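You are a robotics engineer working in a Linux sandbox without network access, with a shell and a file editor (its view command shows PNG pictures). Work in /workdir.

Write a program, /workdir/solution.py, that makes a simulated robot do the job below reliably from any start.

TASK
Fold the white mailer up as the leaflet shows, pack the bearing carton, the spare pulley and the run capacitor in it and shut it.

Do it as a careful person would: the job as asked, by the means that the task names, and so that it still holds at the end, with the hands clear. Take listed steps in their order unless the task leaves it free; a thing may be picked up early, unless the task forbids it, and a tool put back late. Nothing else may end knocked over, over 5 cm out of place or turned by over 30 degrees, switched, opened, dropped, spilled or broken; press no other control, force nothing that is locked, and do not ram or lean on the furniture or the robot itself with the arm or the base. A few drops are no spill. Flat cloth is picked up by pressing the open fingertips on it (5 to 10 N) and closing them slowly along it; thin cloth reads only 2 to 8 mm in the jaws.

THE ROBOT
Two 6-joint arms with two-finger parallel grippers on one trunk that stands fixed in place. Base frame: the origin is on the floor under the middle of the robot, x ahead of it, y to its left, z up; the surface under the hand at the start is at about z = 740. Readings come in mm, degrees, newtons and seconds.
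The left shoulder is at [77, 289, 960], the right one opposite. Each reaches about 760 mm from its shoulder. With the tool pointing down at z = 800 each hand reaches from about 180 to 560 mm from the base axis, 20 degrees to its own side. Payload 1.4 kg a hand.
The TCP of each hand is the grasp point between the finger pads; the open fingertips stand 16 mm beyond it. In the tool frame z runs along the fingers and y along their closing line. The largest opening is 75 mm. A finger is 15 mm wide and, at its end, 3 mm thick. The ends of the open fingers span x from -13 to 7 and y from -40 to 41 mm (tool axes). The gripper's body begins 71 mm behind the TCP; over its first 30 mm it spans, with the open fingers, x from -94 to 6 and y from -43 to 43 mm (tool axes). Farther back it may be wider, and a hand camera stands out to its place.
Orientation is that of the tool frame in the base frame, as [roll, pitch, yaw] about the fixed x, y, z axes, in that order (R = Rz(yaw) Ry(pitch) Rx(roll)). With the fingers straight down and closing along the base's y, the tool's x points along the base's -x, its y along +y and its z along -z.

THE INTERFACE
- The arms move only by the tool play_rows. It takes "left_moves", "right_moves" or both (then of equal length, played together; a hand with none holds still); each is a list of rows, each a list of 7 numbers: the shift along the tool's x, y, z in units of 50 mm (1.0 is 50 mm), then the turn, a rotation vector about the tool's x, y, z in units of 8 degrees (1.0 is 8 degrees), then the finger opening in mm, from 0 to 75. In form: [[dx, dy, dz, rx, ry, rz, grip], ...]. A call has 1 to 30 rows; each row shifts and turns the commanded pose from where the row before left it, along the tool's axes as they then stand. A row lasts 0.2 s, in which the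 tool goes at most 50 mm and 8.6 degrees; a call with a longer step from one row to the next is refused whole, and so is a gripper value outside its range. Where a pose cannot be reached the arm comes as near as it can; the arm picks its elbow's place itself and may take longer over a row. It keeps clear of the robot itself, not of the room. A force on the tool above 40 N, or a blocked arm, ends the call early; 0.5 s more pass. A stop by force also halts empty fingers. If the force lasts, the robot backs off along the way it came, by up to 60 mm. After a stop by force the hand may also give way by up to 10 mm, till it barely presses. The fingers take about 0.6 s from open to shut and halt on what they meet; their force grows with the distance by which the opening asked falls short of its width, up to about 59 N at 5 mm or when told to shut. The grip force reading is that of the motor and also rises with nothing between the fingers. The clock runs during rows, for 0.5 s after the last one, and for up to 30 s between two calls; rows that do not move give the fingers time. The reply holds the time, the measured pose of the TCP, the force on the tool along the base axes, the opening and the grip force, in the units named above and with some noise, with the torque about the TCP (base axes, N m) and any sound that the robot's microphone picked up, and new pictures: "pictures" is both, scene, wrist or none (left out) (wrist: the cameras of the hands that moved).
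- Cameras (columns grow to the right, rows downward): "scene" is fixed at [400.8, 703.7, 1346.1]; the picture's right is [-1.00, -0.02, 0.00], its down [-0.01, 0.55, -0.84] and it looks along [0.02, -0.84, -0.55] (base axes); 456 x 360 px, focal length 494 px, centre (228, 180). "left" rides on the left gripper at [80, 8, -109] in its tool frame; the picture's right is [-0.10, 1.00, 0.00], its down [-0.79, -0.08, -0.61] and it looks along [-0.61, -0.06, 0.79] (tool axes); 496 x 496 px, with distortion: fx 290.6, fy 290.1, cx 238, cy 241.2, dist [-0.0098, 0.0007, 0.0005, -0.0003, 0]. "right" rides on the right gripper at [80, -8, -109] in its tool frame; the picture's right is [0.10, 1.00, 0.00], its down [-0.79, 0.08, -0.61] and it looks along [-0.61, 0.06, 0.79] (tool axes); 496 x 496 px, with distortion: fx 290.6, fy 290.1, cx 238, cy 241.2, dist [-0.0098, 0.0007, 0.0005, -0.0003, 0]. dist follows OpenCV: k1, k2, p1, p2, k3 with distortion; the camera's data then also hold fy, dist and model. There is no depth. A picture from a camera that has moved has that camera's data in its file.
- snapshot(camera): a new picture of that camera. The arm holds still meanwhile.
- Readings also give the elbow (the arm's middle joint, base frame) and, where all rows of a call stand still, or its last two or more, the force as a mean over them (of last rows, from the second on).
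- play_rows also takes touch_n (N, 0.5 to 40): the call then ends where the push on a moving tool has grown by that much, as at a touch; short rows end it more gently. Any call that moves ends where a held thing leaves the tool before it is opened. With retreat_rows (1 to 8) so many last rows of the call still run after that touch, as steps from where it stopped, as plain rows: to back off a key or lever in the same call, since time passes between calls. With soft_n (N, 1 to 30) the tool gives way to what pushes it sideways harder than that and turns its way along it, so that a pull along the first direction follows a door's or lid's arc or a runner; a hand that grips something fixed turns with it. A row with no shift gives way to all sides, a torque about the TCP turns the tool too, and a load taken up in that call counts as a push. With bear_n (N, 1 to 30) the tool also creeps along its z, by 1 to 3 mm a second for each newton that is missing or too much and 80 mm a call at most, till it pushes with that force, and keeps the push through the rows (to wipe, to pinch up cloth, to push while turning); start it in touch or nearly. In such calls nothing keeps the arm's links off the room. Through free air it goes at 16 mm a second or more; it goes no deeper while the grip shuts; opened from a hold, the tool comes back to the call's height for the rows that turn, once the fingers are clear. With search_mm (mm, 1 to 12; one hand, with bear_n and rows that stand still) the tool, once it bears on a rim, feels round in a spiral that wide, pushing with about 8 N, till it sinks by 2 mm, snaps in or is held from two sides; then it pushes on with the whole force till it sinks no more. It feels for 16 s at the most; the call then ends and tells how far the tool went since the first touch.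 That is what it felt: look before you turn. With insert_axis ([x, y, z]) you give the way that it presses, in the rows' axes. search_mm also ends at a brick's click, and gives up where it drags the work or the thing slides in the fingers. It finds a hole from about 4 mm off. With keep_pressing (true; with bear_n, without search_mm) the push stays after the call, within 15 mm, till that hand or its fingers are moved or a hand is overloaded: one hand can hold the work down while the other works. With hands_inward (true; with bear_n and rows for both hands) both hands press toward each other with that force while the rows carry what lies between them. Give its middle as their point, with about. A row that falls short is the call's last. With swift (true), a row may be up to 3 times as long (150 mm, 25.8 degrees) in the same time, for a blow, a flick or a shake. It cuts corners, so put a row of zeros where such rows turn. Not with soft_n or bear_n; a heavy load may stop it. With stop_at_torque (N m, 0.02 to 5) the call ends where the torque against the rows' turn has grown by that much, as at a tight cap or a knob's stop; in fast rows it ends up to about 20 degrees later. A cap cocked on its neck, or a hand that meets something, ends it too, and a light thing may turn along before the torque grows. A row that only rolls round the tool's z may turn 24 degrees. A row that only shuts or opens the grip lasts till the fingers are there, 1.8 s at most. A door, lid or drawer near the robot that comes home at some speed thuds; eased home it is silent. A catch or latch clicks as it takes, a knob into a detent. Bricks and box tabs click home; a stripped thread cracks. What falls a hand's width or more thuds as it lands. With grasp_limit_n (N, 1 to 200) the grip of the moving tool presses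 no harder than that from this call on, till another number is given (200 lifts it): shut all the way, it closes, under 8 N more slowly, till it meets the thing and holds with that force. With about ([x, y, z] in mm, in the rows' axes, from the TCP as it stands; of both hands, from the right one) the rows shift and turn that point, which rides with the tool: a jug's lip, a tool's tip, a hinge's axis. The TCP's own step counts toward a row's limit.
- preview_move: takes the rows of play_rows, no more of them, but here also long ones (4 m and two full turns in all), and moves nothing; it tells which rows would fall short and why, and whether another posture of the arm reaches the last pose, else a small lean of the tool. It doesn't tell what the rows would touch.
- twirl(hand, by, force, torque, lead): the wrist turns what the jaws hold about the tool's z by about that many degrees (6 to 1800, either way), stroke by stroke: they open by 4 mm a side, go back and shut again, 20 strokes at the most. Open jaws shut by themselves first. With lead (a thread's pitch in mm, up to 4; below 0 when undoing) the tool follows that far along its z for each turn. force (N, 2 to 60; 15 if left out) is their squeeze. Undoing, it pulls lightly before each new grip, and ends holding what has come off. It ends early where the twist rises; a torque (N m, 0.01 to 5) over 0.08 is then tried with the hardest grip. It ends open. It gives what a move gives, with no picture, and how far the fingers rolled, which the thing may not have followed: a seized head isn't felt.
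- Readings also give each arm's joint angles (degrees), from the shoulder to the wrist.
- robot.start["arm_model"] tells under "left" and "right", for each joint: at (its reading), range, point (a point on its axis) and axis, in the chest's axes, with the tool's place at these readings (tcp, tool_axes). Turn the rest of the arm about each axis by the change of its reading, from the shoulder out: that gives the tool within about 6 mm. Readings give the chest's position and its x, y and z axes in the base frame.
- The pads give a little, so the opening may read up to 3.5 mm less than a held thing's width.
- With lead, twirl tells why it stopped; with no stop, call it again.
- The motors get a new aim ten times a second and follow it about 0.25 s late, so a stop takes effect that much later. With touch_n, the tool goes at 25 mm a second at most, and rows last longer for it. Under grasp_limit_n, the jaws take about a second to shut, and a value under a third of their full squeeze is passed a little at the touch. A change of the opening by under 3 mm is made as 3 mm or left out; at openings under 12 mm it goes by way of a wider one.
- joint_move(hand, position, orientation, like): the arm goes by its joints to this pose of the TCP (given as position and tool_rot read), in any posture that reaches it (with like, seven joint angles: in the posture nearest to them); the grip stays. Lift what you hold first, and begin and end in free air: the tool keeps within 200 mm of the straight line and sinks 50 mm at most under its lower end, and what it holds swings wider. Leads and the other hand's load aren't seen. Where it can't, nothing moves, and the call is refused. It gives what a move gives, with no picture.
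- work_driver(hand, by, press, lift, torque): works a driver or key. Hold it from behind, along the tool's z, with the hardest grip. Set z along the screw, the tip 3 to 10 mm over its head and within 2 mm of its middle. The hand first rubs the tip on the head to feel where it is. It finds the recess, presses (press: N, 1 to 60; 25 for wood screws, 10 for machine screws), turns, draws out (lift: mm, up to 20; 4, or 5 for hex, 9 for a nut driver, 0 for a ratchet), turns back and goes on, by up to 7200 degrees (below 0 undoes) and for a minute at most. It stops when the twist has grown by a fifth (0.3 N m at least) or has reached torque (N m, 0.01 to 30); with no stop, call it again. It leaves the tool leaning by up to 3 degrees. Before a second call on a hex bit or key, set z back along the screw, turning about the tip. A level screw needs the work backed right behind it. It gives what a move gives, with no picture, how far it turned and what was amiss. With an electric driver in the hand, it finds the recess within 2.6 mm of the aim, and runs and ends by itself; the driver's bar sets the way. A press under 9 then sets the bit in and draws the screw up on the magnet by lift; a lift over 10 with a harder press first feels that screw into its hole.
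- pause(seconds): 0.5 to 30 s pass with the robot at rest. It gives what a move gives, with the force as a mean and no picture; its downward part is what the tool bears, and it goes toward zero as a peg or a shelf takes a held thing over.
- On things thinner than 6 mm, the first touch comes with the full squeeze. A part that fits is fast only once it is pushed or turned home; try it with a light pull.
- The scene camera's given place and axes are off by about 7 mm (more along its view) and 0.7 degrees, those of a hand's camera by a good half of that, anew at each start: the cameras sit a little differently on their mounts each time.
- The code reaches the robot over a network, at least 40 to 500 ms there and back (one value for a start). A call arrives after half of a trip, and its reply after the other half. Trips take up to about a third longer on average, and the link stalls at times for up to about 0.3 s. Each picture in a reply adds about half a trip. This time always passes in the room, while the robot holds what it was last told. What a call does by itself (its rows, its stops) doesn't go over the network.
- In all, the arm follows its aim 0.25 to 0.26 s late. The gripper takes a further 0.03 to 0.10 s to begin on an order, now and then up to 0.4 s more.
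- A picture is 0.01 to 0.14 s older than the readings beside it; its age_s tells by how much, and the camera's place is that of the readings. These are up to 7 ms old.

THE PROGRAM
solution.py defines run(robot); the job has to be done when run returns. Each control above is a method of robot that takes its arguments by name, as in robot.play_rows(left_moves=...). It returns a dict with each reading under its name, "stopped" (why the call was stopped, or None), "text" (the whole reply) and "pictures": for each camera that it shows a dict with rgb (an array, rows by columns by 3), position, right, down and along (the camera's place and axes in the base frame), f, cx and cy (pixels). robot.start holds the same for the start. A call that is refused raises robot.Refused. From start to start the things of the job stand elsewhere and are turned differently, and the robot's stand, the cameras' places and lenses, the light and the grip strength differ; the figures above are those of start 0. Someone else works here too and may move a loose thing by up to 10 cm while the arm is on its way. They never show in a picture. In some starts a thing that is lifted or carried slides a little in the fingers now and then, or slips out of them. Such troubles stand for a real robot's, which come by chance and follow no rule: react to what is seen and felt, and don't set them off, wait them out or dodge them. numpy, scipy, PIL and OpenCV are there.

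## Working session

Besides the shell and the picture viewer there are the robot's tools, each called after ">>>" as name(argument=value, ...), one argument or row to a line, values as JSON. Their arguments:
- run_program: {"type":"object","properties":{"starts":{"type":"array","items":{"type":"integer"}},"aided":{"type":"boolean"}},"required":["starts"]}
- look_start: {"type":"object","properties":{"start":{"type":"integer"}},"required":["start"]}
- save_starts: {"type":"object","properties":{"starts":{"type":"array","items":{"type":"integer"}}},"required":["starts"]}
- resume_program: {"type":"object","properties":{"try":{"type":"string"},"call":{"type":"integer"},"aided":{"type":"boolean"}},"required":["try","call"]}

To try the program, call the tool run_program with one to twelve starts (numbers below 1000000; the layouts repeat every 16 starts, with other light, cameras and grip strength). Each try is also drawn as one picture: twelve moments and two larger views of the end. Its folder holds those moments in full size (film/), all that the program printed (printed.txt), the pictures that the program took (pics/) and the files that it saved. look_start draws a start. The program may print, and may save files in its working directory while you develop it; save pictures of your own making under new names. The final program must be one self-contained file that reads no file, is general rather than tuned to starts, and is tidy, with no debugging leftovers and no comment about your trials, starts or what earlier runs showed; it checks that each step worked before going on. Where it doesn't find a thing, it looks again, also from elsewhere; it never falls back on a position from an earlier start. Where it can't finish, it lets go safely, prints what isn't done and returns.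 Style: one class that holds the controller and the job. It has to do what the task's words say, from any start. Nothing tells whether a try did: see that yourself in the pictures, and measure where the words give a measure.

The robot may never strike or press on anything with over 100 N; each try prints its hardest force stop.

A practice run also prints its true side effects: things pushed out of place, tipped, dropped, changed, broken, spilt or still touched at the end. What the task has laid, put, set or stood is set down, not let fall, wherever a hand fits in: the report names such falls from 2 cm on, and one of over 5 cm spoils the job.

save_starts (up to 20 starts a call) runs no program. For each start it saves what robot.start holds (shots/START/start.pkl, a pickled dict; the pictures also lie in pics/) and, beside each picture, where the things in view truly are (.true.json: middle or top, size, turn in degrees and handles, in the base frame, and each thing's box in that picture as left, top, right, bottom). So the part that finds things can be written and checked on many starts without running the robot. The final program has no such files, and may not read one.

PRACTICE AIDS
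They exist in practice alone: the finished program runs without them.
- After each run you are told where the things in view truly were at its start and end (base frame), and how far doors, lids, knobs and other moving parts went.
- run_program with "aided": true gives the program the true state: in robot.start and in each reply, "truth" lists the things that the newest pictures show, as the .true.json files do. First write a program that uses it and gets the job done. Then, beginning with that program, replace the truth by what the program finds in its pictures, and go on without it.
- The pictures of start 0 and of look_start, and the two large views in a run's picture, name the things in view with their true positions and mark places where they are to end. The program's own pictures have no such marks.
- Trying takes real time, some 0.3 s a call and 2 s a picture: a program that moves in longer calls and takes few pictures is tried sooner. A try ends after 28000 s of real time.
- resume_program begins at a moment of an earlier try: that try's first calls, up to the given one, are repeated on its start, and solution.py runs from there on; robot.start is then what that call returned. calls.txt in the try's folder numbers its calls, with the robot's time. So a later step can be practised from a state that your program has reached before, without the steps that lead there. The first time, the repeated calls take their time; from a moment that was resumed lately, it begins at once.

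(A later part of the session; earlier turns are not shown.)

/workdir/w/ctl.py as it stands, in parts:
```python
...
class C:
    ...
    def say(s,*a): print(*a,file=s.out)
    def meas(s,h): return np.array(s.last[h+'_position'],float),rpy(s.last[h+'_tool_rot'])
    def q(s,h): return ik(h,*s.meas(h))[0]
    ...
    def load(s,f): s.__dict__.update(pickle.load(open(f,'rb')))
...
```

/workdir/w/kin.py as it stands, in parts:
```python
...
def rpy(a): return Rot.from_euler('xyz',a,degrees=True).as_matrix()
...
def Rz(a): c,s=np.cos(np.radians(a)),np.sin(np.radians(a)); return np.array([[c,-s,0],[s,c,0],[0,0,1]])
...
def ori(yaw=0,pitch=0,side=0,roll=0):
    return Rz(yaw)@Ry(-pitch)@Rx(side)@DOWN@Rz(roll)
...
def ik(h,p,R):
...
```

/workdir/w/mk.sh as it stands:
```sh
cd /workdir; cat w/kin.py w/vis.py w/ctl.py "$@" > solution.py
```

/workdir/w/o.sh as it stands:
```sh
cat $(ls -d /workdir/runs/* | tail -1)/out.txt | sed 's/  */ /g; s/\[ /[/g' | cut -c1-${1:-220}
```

View /workdir/runs/021_start0/film.png

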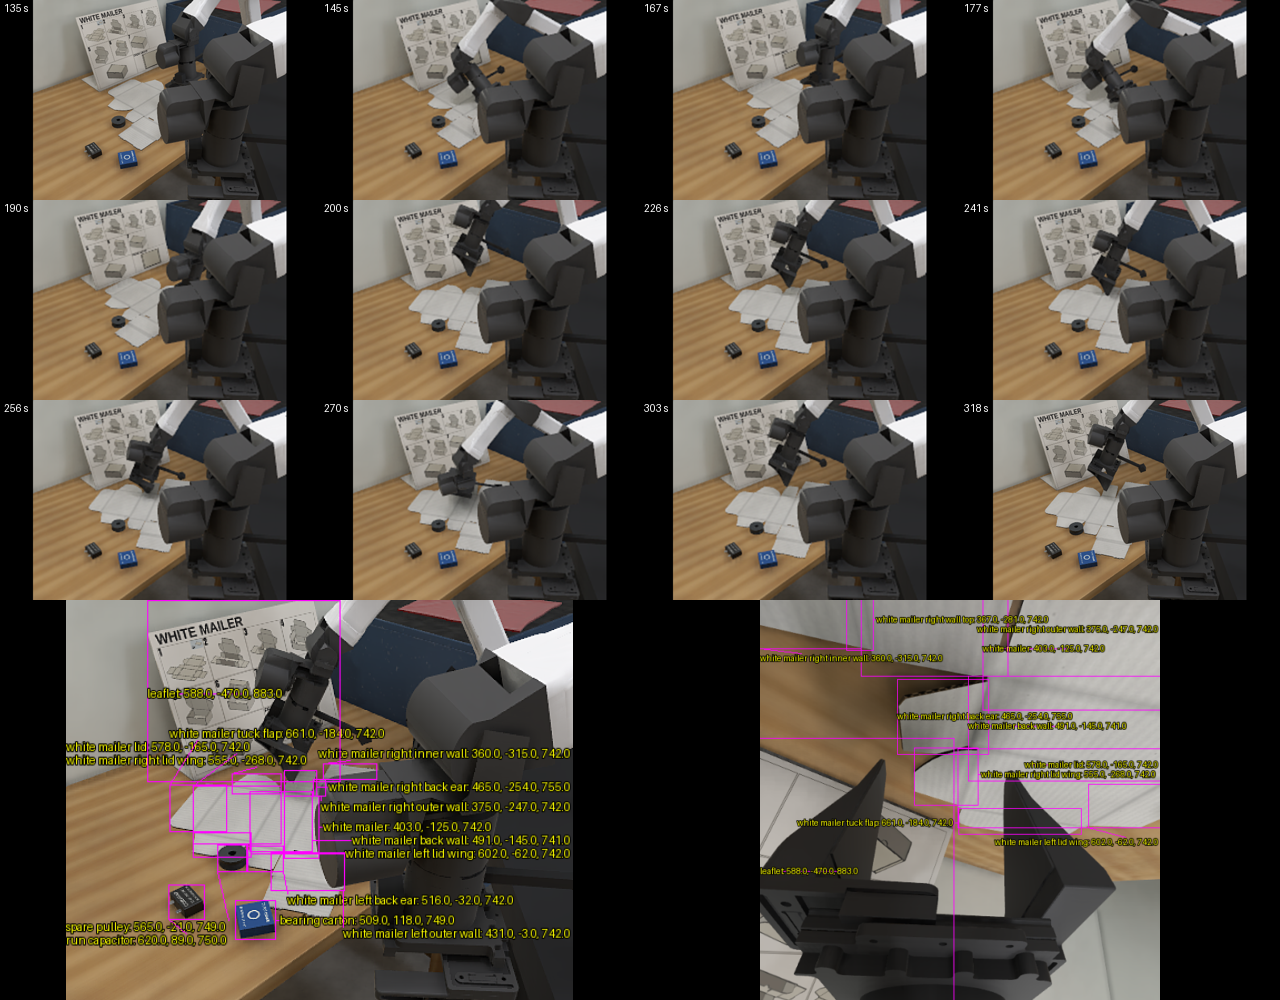

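```bash
cd /workdir; sh w/o.sh 200 | head -70; python3 -c "
from PIL import Image
im=Image.open('start0/pics/000_right.png'); print(im.size)
import glob
print(glob.glob('pics/*')[:10]); print(glob.glob('runs/003_start4/pics/*')[:40])"
```

```text
best 12.0 (40, -1, 0)
moved gap 39.6 0.0 tips [45.7 -81.5 71.1] [44.6 -42.4 77.7] F [0.3 -0.7 -0.7]
 # 108 [393.0, -147.0, 742.0] -102.0 0 fw=77 lbe=1 lfe=-11 rfe=-11
pick 6.0 (0, 1, -20)
roll 20 d 0 pred 47.0 gap 20.4 0.0 tips [94.8 121.9 7.8] [114.2 121.3 14. ] F [-0.8 0.8 17.9]
 # 115 [394.0, -147.0, 742.0] -102.0 0 lbe=1
rest gap 74.4 0.1 tips [89.6 98.4 46.1] [163.8 100.3 52.1] F [-0.3 0.4 -0.7]
 # 118 [394.0, -146.0, 742.0] -102.0 0 lbe=1 rlw=1
missed gap 74.4 0.0 tips [75.1 97.5 46.4] [149.3 99.4 52.1] F [-0.1 -0.5 -0.7]
 # 123 [394.0, -148.0, 742.0] -102.0 0 lbe=1 rlw=1
missed gap 74.4 0.0 tips [75.1 97.7 45.9] [149.2 99.7 51.6] F [0.4 -0.7 -1. ]
 # 128 [394.0, -150.0, 742.0] -102.0 0 lbe=1 rlw=1
missed gap 74.7 0.0 tips [74. 98.7 47. ] [148.4 100.6 52.9] F [-0.6 1.1 -0.6]
 # 133 [394.0, -153.0, 742.0] -102.0 0 lbe=1 rlw=1
roll 20 d 12 pred 65.0 gap 57.9 7.4 tips [84.4 103.7 7.6] [138.5 103.8 28.2] F [-0.3 -2.7 24.8]
 # 138 [394.0, -153.0, 742.0] -102.0 0 lbe=1 rbe=26 rlw=1
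rest gap 74.4 0.1 tips [78.1 97.9 46.7] [152.2 99.7 52.9] F [-1.7 2.6 -1.4]
 # 141 [394.0, -150.0, 742.0] -101.0 0 lbe=1 rbe=8 rlw=1
roll 48 d 19 pred 62.5 gap 50.1 14.8 tips [84.1 105.6 7. ] [115.9 103.3 45.6] F [3.1 -0.3 18.9]
 # 146 [395.0, -147.0, 742.0] -102.0 0 lbe=1 rbe=59 rlw=1
rest gap 75.0 0.2 tips [68.9 100.3 47.3] [143.6 102.2 53.4] F [0.2 0.5 0.6]
 # 149 [398.0, -140.0, 742.0] -103.0 0 lbe=1 rbe=16 rlw=1
roll 48 d 21 pred 60.5 gap 48.9 10.0 tips [84.1 105.5 6.8] [115. 103.7 44.7] F [3.1 1. 18.5]
 # 154 [398.0, -140.0, 742.0] -103.0 0 lbe=1 rbe=69 rlw=1
rest gap 74.7 0.1 tips [67.3 99.9 46.7] [141.7 101.6 52.6] F [-1.2 -0.3 0.2]
 # 157 [399.0, -137.0, 742.0] -103.0 0 rbe=33 rlw=1
fold d 24 to 128 g 28 gap 49.5 15.6 tips [78.9 103.9 6.1] [108.4 102.7 45.9] F [3.4 -1.7 21.7]
 # 160 [401.0, -132.0, 742.0] -103.0 0 rbe=58 rlw=1
rest gap 75.0 0.0 tips [66.2 97.6 64.3] [141.2 99.5 66.7] F [0.5 -0.4 -0.8]
 # 162 [402.0, -129.0, 742.0] -103.0 0 rbe=19 rlw=1
roll 48 d 22 pred 59.5 gap 48.9 9.9 tips [83. 106.4 6.5] [113.7 104.5 44.6] F [2.9 -0.8 18.1]
 # 167 [402.0, -128.0, 742.0] -103.0 0 rbe=70 rlw=1
rest gap 75.0 0.1 tips [66.3 99.6 47.4] [141.1 101.4 53.2] F [-1.3 2.5 -0.6]
 # 170 [403.0, -125.0, 742.0] -103.0 0 rbe=32 rlw=1
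n 170
(496, 496)
[]
['runs/003_start4/pics/065_left.png', 'runs/003_start4/pics/077_left.png', 'runs/003_start4/pics/014_right.json', 'runs/003_start4/pics/028_right.json', 'runs/003_start4/pics/060_left.json', 'runs/003_start4/pics/070_left.json', 'runs/003_start4/pics/074_left.png', 'runs/003_start4/pics/070_left.png', 'runs/003_start4/pics/044_left.png', 'runs/003_start4/pics/005_right.png', 'runs/003_start4/pics/012_right.png', 'runs/003_start4/pics/063_left.json', 'runs/003_start4/pics/079_left.json', 'runs/003_start4/pics/058_left.png', 'runs/003_start4/pics/000_scene.png', 'runs/003_start4/pics/010_right.json', 'runs/003_start4/pics/007_right.json', 'runs/003_start4/pics/000_left.json', 'runs/003_start4/pics/063_left.png', 'runs/003_start4/pics/072_left.png', 'runs/003_start4/pics/000_left.png', 'runs/003_start4/pics/074_left.json', 'runs/003_start4/pics/022_right.png', 'runs/003_start4/pics/079_left.png', 'runs/003_start4/pics/038_right.png', 'runs/003_start4/pics/005_right.json', 'runs/003_start4/pics/051_left.json', 'runs/003_start4/pics/019_right.png', 'runs/003_start4/pics/000_scene.json', 'runs/003_start4/pics/065_left.json', 'runs/003_start4/pics/035_right.png', 'runs/003_start4/pics/067_left.png', 'runs/003_start4/pics/049_left.png', 'runs/003_start4/pics/044_left.json', 'runs/003_start4/pics/058_left.json', 'runs/003_start4/pics/040_right.png', 'runs/003_start4/pics/028_right.png', 'runs/003_start4/pics/049_left.json', 'runs/003_start4/pics/026_right.json', 'runs/003_start4/pics/035_right.json']
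```

```bash
cd /workdir; cat > w/t.py <<'E'
exec(open('w/kin.py').read()); exec(open('w/vis.py').read())
L=pickle.load(open('runs/021_start0/log.pkl','rb'))
for l in L[:6]:
    st=pickle.load(open(f"runs/021_start0/st{l['n']}.pkl",'rb')); h='right'; r=l['read']
    qc=ik(h,*st['cmd'][h])[0]; qm=ik(h,np.array(r[h+'_position']),rpy(r[h+'_tool_rot']))[0]
    print(l['n'],qc,qm-qc,np.array(r[h+'_position'])-st['cmd'][h][0])
import json
for s in range(16):
    T={}
    for c in('scene','left','right'):
        for x in json.load(open(f'shots/{s}/pics/000_{c}.true.json'))['things']: T[x['name']]=x
    b=T['white mailer']; o=np.array(b['centre'][:2]); R=Rz(-b['yaw'])[:2,:2]
    print(s,o,b['yaw'],[(R@(np.array(T[n]['centre'][:2])-o)).round().astype(int).tolist() if n in T else None for n in('bearing carton','spare pulley','run capacitor','leaflet')],T.get('leaflet',{}).get('yaw'),T.get('leaflet',{}).get('size'))
E
python3 w/t.py
```

```text
108 [ 35.1  15.3  30.5  45.7  -3.4 -44.4] [-0.1 -0.2  5.  -7.8 -2.3 -1.9] [  4.9  -6.  -17.2]
115 [ 12.3  50.1  10.6  31.8 -21.1  20.1] [ -0.1  -4.9  -2.5 -10.   -5.4  -3.1] [78.8 -1.1 41.3]
118 [ 4.1 33.  13.3 30.9 -9.7 13.9] [-0.   0.2  2.3 -6.4  0.1 -1.9] [10.6 -0.5 -8.6]
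123 [  6.4  34.   11.7  32.  -10.4  16.1] [-0.3  0.   2.6 -6.3  0.3 -2.1] [ 9.4 -1.7 -8.4]
128 [  6.2  33.9  11.8  31.9 -10.3  15.9] [-0.3 -0.   2.9 -6.9  0.3 -2.2] [ 9.7 -1.7 -9.1]
133 [  5.9  33.9  11.9  31.8 -10.2  15.6] [-0.1 -0.   2.6 -6.6  0.1 -2.1] [10.8 -1.  -7.9]
0 [ 374. -138.] -129.0 [[-284, -56], [-182, 97], [-331, 48], None] None None
1 [ 318. -241.] -138.0 [[-361, -30], [-219, 105], [-362, 155], None] None None
2 [ 319. -343.] -118.0 [[-182, 167], [-219, 294], [-430, 63], None] None None
3 [ 400. -198.] -119.0 [[-403, -10], [-219, 217], [-295, -63], None] None None
4 [317.  68.] -61.0 [[-213, 229], [-304, 260], [-143, 324], None] None None
5 [ 303. -107.] -128.0 [[-177, 191], [-133, 266], [-287, 119], None] None None
6 [ 330. -189.] -158.0 [[-289, 163], [-324, 8], [-264, -161], None] None None
7 [ 375. -196.] -138.0 [[-332, 181], [-389, 30], [-288, -75], None] None None
8 [431. -81.] -56.0 [[-313, 153], [-136, 293], [-296, 20], None] None None
9 [ 326. -196.] -162.0 [[-379, -77], [-388, 128], [-355, -160], None] None None
10 [ 327. -222.] -115.0 [[-154, 332], [-402, 128], [-285, 151], None] None None
11 [ 302. -190.] -124.0 [[-305, 137], [-225, 242], [-375, 21], None] None None
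12 [271.  70.] -61.0 [[-255, 243], [-122, 253], [-333, 191], None] None None
13 [ 397. -221.] -166.0 [[-181, -267], [-293, -207], [-265, -310], None] None None
14 [ 319. -164.] -154.0 [[-217, -101], [-370, 74], [-289, 19], None] None None
15 [285.  84.] -73.0 [[-293, 312], [-144, 271], [-328, 140], None] None None
```

View /workdir/w/ortho.png

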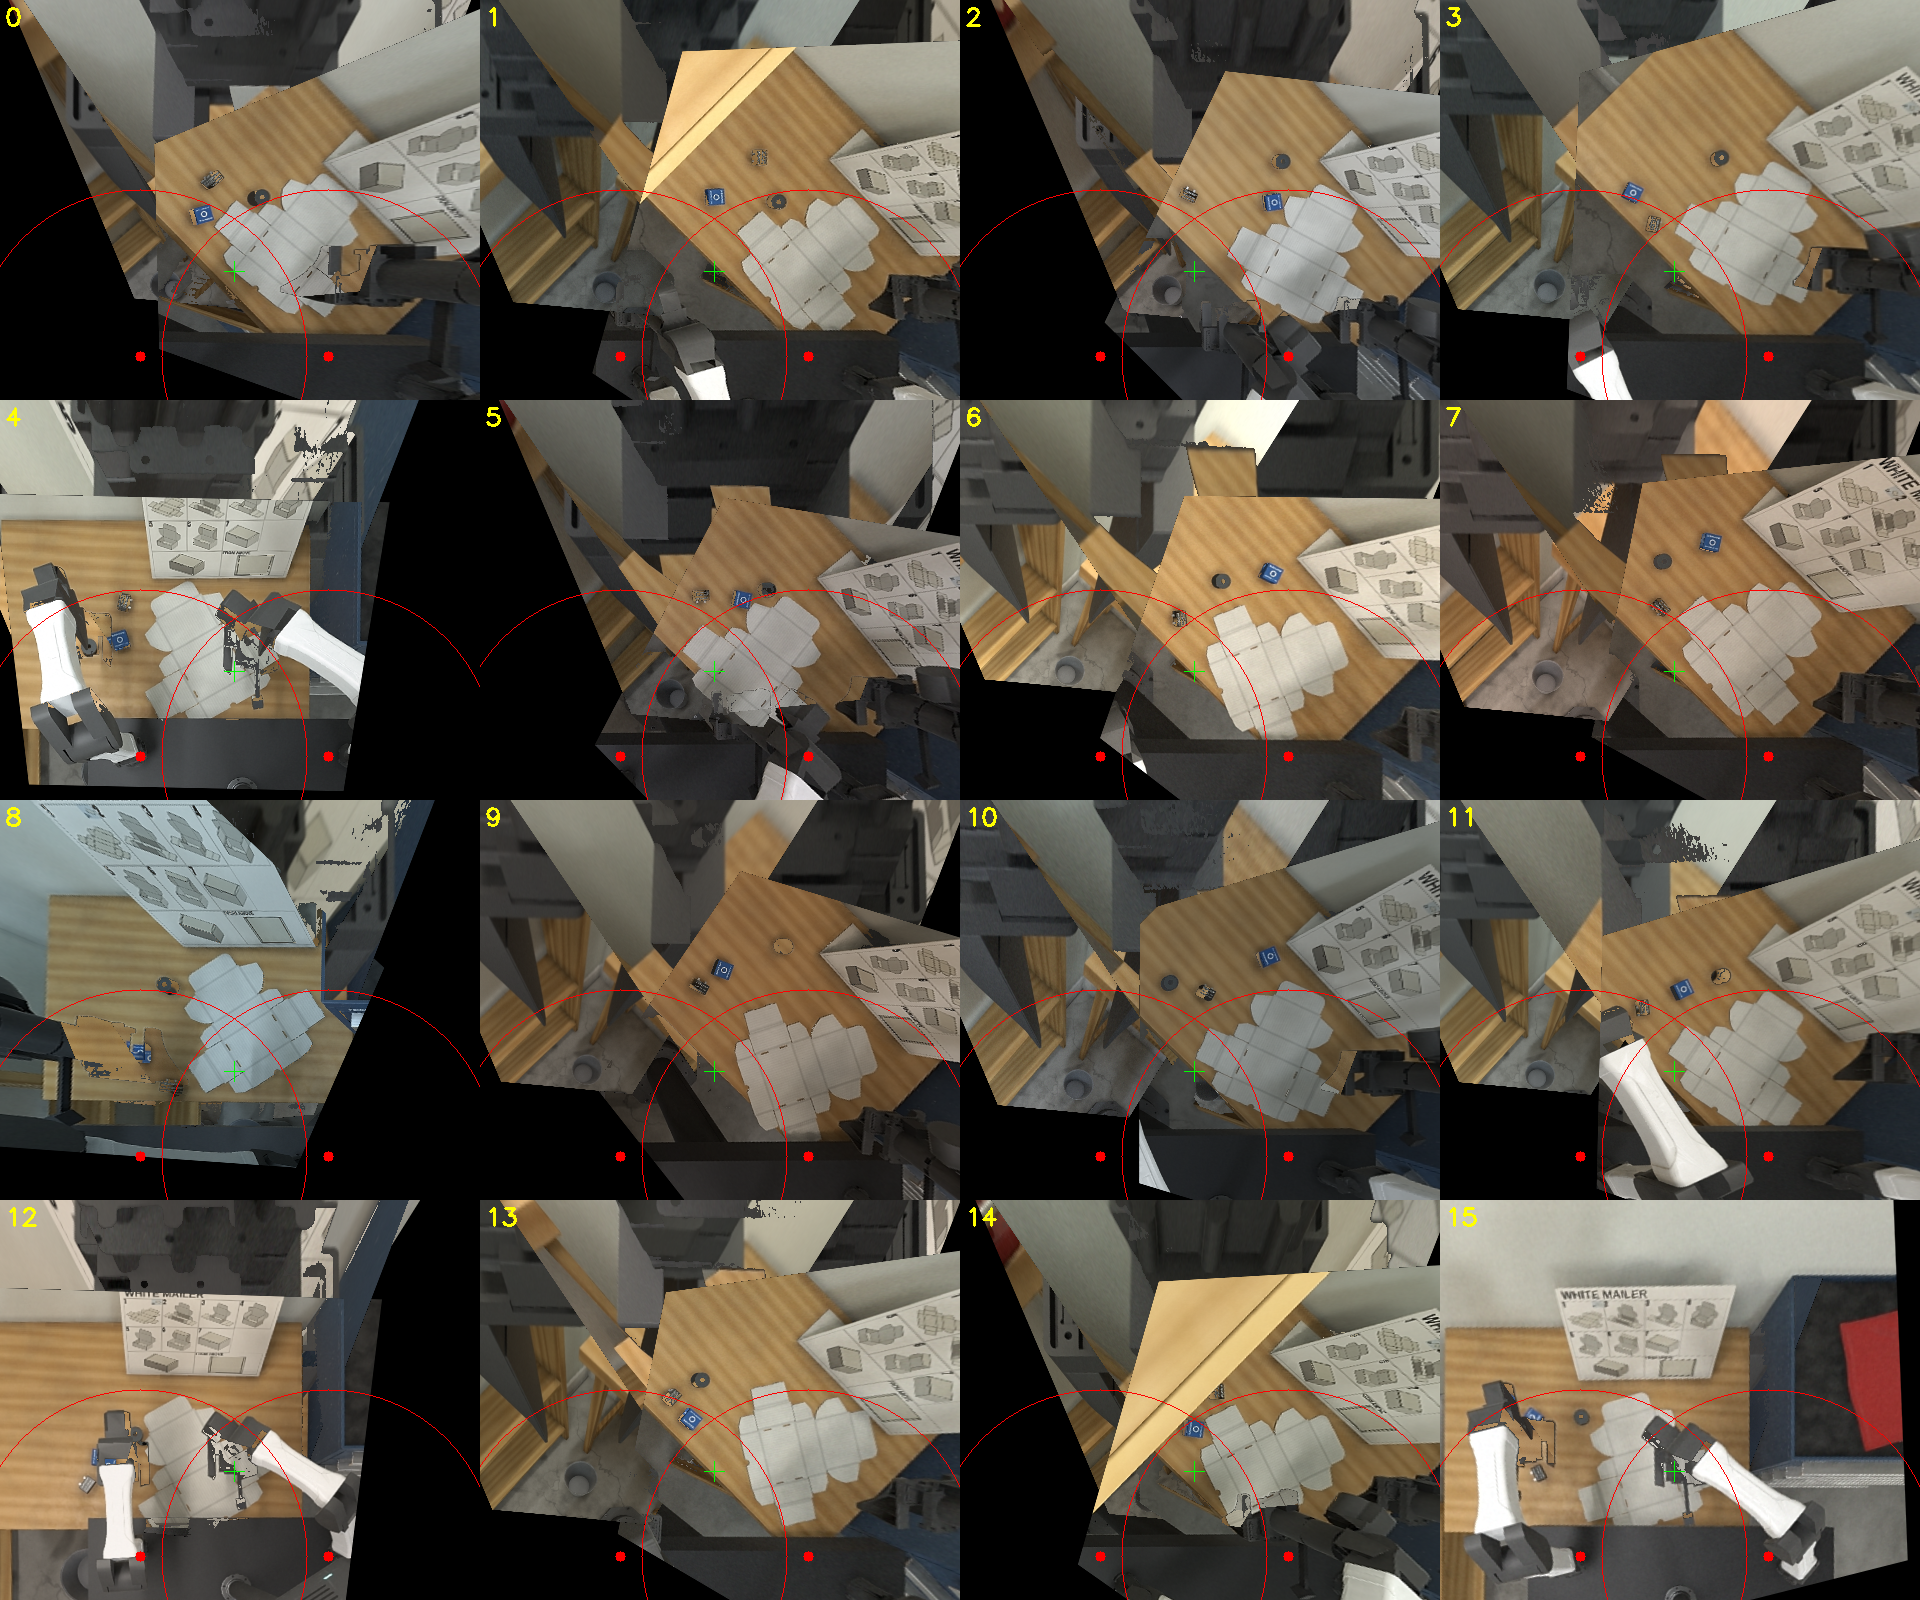

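```bash
cd /workdir; cat > w/t.py <<'E'
exec(open('w/kin.py').read()); exec(open('w/vis.py').read())
for run in ('018','019','020'):
  L=pickle.load(open(f'runs/{run}_start0/log.pkl','rb'))
  for l in L[1::2][:9]:
    st=pickle.load(open(f"runs/{run}_start0/st{l['n']}.pkl",'rb')); h='right'; r=l['read']
    qc=ik(h,*st['cmd'][h])[0]; qm=ik(h,np.array(r[h+'_position']),rpy(r[h+'_tool_rot']))[0]
    if abs(st['force'][h]).max()<1: print(run,l['n'],qm-qc,np.array(r[h+'_position'])-st['cmd'][h][0])
E
python3 w/t.py; grep -h TXT runs/01[789]*/out.txt runs/020*/out.txt | cut -c1-400; grep -n "preview\|joint_move" w/*.py | cut -c1-200
```

```text
018 47 [ 0.   0.5  0.1 -0.2  0.3 -0.4] [-1.2 -0.1 -2.9]
018 58 [-0.3  0.   0.5 -0.5  0.4 -0.6] [-0.7 -1.3 -2. ]
018 69 [-0.3  0.2  0.5 -0.7  0.5 -0.1] [-0.9 -0.7 -2.7]
TXT ['stopped in row 23 (right hand): the held thing left the tool; the commanded pose is now the measured one']
TXT ['stopped in row 1 (right hand): the force on the tool passed its limit at 43 N (the readings are from after the stop); the commanded pose is now the measured one']Traceback (most recent call last):
  File "/workdir/w/t.py", line 3, in <module>
    L=pickle.load(open(f'runs/{run}_start0/log.pkl','rb'))
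                  ~~~~^^^^^^^^^^^^^^^^^^^^^^^^^^^^^^^^^^^
FileNotFoundError: [Errno 2] No such file or directory: 'runs/020_start0/log.pkl'
```

```bash
cd /workdir; cat > w/e15.py <<'E'
def run(robot):
    c=C(robot); c.load('/workdir/runs/021_start0/st108.pkl'); h='right'
    r=robot.preview_move(right_moves=[[0,0,0,0,0,0,40]]); c.say(r)
    for p,R in (([330,-230,900],ori(10,10)),([330,-232,900],ori(10,10)),([380,-232,860],ori(10,20,20,60))):
        t=c.last['time_s']
        c.last=robot.joint_move(hand=h,position=p,orientation=list(Rot.from_matrix(R).as_euler('xyz',degrees=True)))
        c.say(c.last['time_s']-t,c.meas(h)[0]-p,c.q(h)-ik(h,np.array(p,float),R)[0],[l for l in c.last['text'].split('\n') if not l.startswith(('left','right','chest'))])
    c.last=robot.play_rows(right_moves=[[0,0,0,0,0,0,40]]); c.say(c.meas(h)[0]-p)
    c.last=robot.play_rows(right_moves=[[0,0,-.4,0,0,0,40],[0,0,.4,0,0,0,40]]); c.say(c.meas(h)[0]-p)
    for sg in(1,-1,1): 
        c.last=robot.play_rows(right_moves=[[sg*.3,sg*.3,0,0,0,0,40],[-sg*.3,-sg*.3,0,0,0,0,40]]); c.say(c.meas(h)[0]-p,c.q(h)-ik(h,np.array(p,float),R)[0])
    c.say(c.last['text'])
E
sh w/mk.sh w/e15.py
```

```text
(no output)
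```

>>> resume_program(
  try="021_start0",
  call=108,
)

```text
start 0: the program ran to its end; ended at 204 s after 9 calls; force stops 0; side effects: none; picture: runs/022_start0/film.png
truly, at the start (base frame, mm): white mailer middle [374.0, -138.0, 741.0], turned -129.0 degrees; bearing carton middle [509.0, 118.0, 749.0], turned 107.0 degrees; white mailer inside top [377.0, -140.0, 743.0], turned -129.0 degrees; spare pulley middle [564.0, -58.0, 749.0], turned -30.0 degrees; run capacitor middle [620.0, 89.0, 750.0], turned -49.0 degrees; white mailer right outer wall middle [296.0, -235.0, 741.0], turned to -0.0 degrees (shut 90.0, open 0.0); white mailer back wall middle [445.0, -195.0, 741.0], turned to -0.0 degrees (shut 90.0, open 0.0); white mailer left front ear middle [378.0, 9.0, 741.0], turned to -0.0 degrees (shut 90.0, open 0.0); white mailer right back ear middle [371.0, -284.0, 741.0], turned to 0.0 degrees (shut 90.0, open 0.0); white mailer right wall top middle [274.0, -262.0, 741.0], turned to 0.0 degrees (shut 90.0, open 0.0); white mailer front wall middle [304.0, -81.0, 741.0], turned to 0.0 degrees (shut 90.0, open 0.0); white mailer right front ear middle [232.0, -172.0, 741.0], turned to -0.0 degrees (shut 90.0, open 0.0); white mailer right inner wall middle [252.0, -289.0, 741.0], turned to 0.0 degrees (shut 90.0, open 0.0); white mailer left outer wall middle [453.0, -40.0, 741.0], turned to -0.0 degrees (shut 90.0, open 0.0); white mailer lid middle [514.0, -250.0, 741.0], turned to -0.0 degrees (shut 90.0, open 0.0); white mailer right lid wing middle [448.0, -333.0, 741.0], turned to 0.0 degrees (shut 90.0, open 0.0)
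truly, at the end (base frame, mm): white mailer middle [393.0, -147.0, 742.0], turned -102.0 degrees; bearing carton middle [509.0, 118.0, 749.0], turned 107.0 degrees; white mailer inside top [397.0, -148.0, 743.0], turned -102.0 degrees; spare pulley middle [561.0, -37.0, 749.0], turned -29.0 degrees; run capacitor middle [620.0, 89.0, 750.0], turned -49.0 degrees; white mailer right front ear middle [300.0, -245.0, 770.0], turned to -10.8 degrees (shut 90.0, open 0.0); white mailer right outer wall middle [367.0, -269.0, 742.0], turned to 0.1 degrees (shut 90.0, open 0.0); white mailer right wall top middle [359.0, -303.0, 742.0], turned to -0.1 degrees (shut 90.0, open 0.0); white mailer front wall middle [329.0, -133.0, 772.0], turned to 77.1 degrees (shut 90.0, open 0.0); white mailer right back ear middle [456.0, -279.0, 742.0], turned to 0.0 degrees (shut 90.0, open 0.0); white mailer right inner wall middle [352.0, -336.0, 742.0], turned to -0.1 degrees (shut 90.0, open 0.0); white mailer back wall middle [482.0, -166.0, 742.0], turned to -0.0 degrees (shut 90.0, open 0.0); white mailer right lid wing middle [547.0, -288.0, 742.0], turned to 0.0 degrees (shut 90.0, open 0.0); white mailer lid middle [569.0, -185.0, 742.0], turned to 0.0 degrees (shut 90.0, open 0.0); white mailer left front ear middle [349.0, -19.0, 770.0], turned to -10.8 degrees (shut 90.0, open 0.0); white mailer left outer wall middle [420.0, -25.0, 742.0], turned to 0.6 degrees (shut 90.0, open 0.0)
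truly, parts that move: white mailer right outer wall turns from 90 (shut) to 0 (open) degrees: -0 at the start, -0 to 0.1 on the way, 0.1 at the end; white mailer back wall turns from 90 (shut) to 0 (open) degrees: -0 at the start, -0.1 to 0.1 on the way, -0 at the end; white mailer left front ear turns from 90 (shut) to 0 (open) degrees: -0 at the start, -10.8 to -0 on the way, -10.8 at the end; white mailer right back ear turns from 90 (shut) to 0 (open) degrees: 0 at the start, 0 to 0 on the way, 0 at the end; white mailer right wall top turns from 90 (shut) to 0 (open) degrees: 0 at the start, -0.1 to 0 on the way, -0.1 at the end; white mailer front wall turns from 90 (shut) to 0 (open) degrees: 0 at the start, 0 to 83.9 on the way, 77.1 at the end; white mailer right front ear turns from 90 (shut) to 0 (open) degrees: -0 at the start, -10.8 to -0 on the way, -10.8 at the end; white mailer right inner wall turns from 90 (shut) to 0 (open) degrees: 0 at the start, -0.1 to 0 on the way, -0.1 at the end
```

```bash
cd /workdir; sh w/o.sh 500
```

```text
{'stopped': None, 'text': 'every row is in reach', 'every row is in reach': '', 'pictures': {}}
1.1000000000000227 [1.2 -0.7 -1.9] [-0. 0.2 0.3 -0.6 -0.3 0.2] ['time_s: 197.8']
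0.799999999999983 [0.9 1. -0.7] [0.3 0.1 0. -0.3 -0.4 0.4] ['time_s: 198.6']
1.0 [0.6 -0.6 1.1] [-0.1 -0.3 0.1 -0.2 0.1 0.1] ['time_s: 199.6']
[0.5 -0.4 1. ]
[2.4 -0.8 1.5]
[0.4 0.5 2.6] [0.1 -0.6 0.1 0. -0.1 0.1]
[0.4 0.2 -0.4] [-0.1 0.2 -0.1 -0.1 0.3 0.1]
[0.9 0. 1.2] [0. -0.3 0.1 -0.2 -0.1 0. ]
time_s: 204.3
left_position: [268.9, 376.9, 951.0]
left_tool_rot: [-179.9, -2.4, 177.6]
left_ft_force: [-0.8, -0.1, -0.3]
left_moment: [-0.02, 0.04, 0.0]
left_finger_gap: 75.0
left_grasp_force: 0.1
left_joint angles: [-16.1, 0.8, 0.0, 110.9, 70.6, 90.7, -18.5]
left_elbow: [83.0, 306.9, 1223.9]
right_position: [380.9, -232.0, 861.2]
right_tool_rot: [152.4, -5.8, 135.1]
right_ft_force: [-1.2, 1.3, 0.1]
right_moment: [0.01, -0.01, -0.02]
right_finger_gap: 39.6
right_grasp_force: 0.0
right_joint angles: [-5.2, 13.6, 0.0, 124.3, 27.6, 65.6, 44.3]
right_elbow: [142.0, -306.9, 1217.1]
right joints allow a turn about the tool's z of: [70.0, -170.0]
chest position: [-0.1, 0.1, 959.9]
chest axes: [[1.0, 0.0, 0.0], [0.0, 1.0, 0.0], [0.0, 0.0, 1.0]]
```

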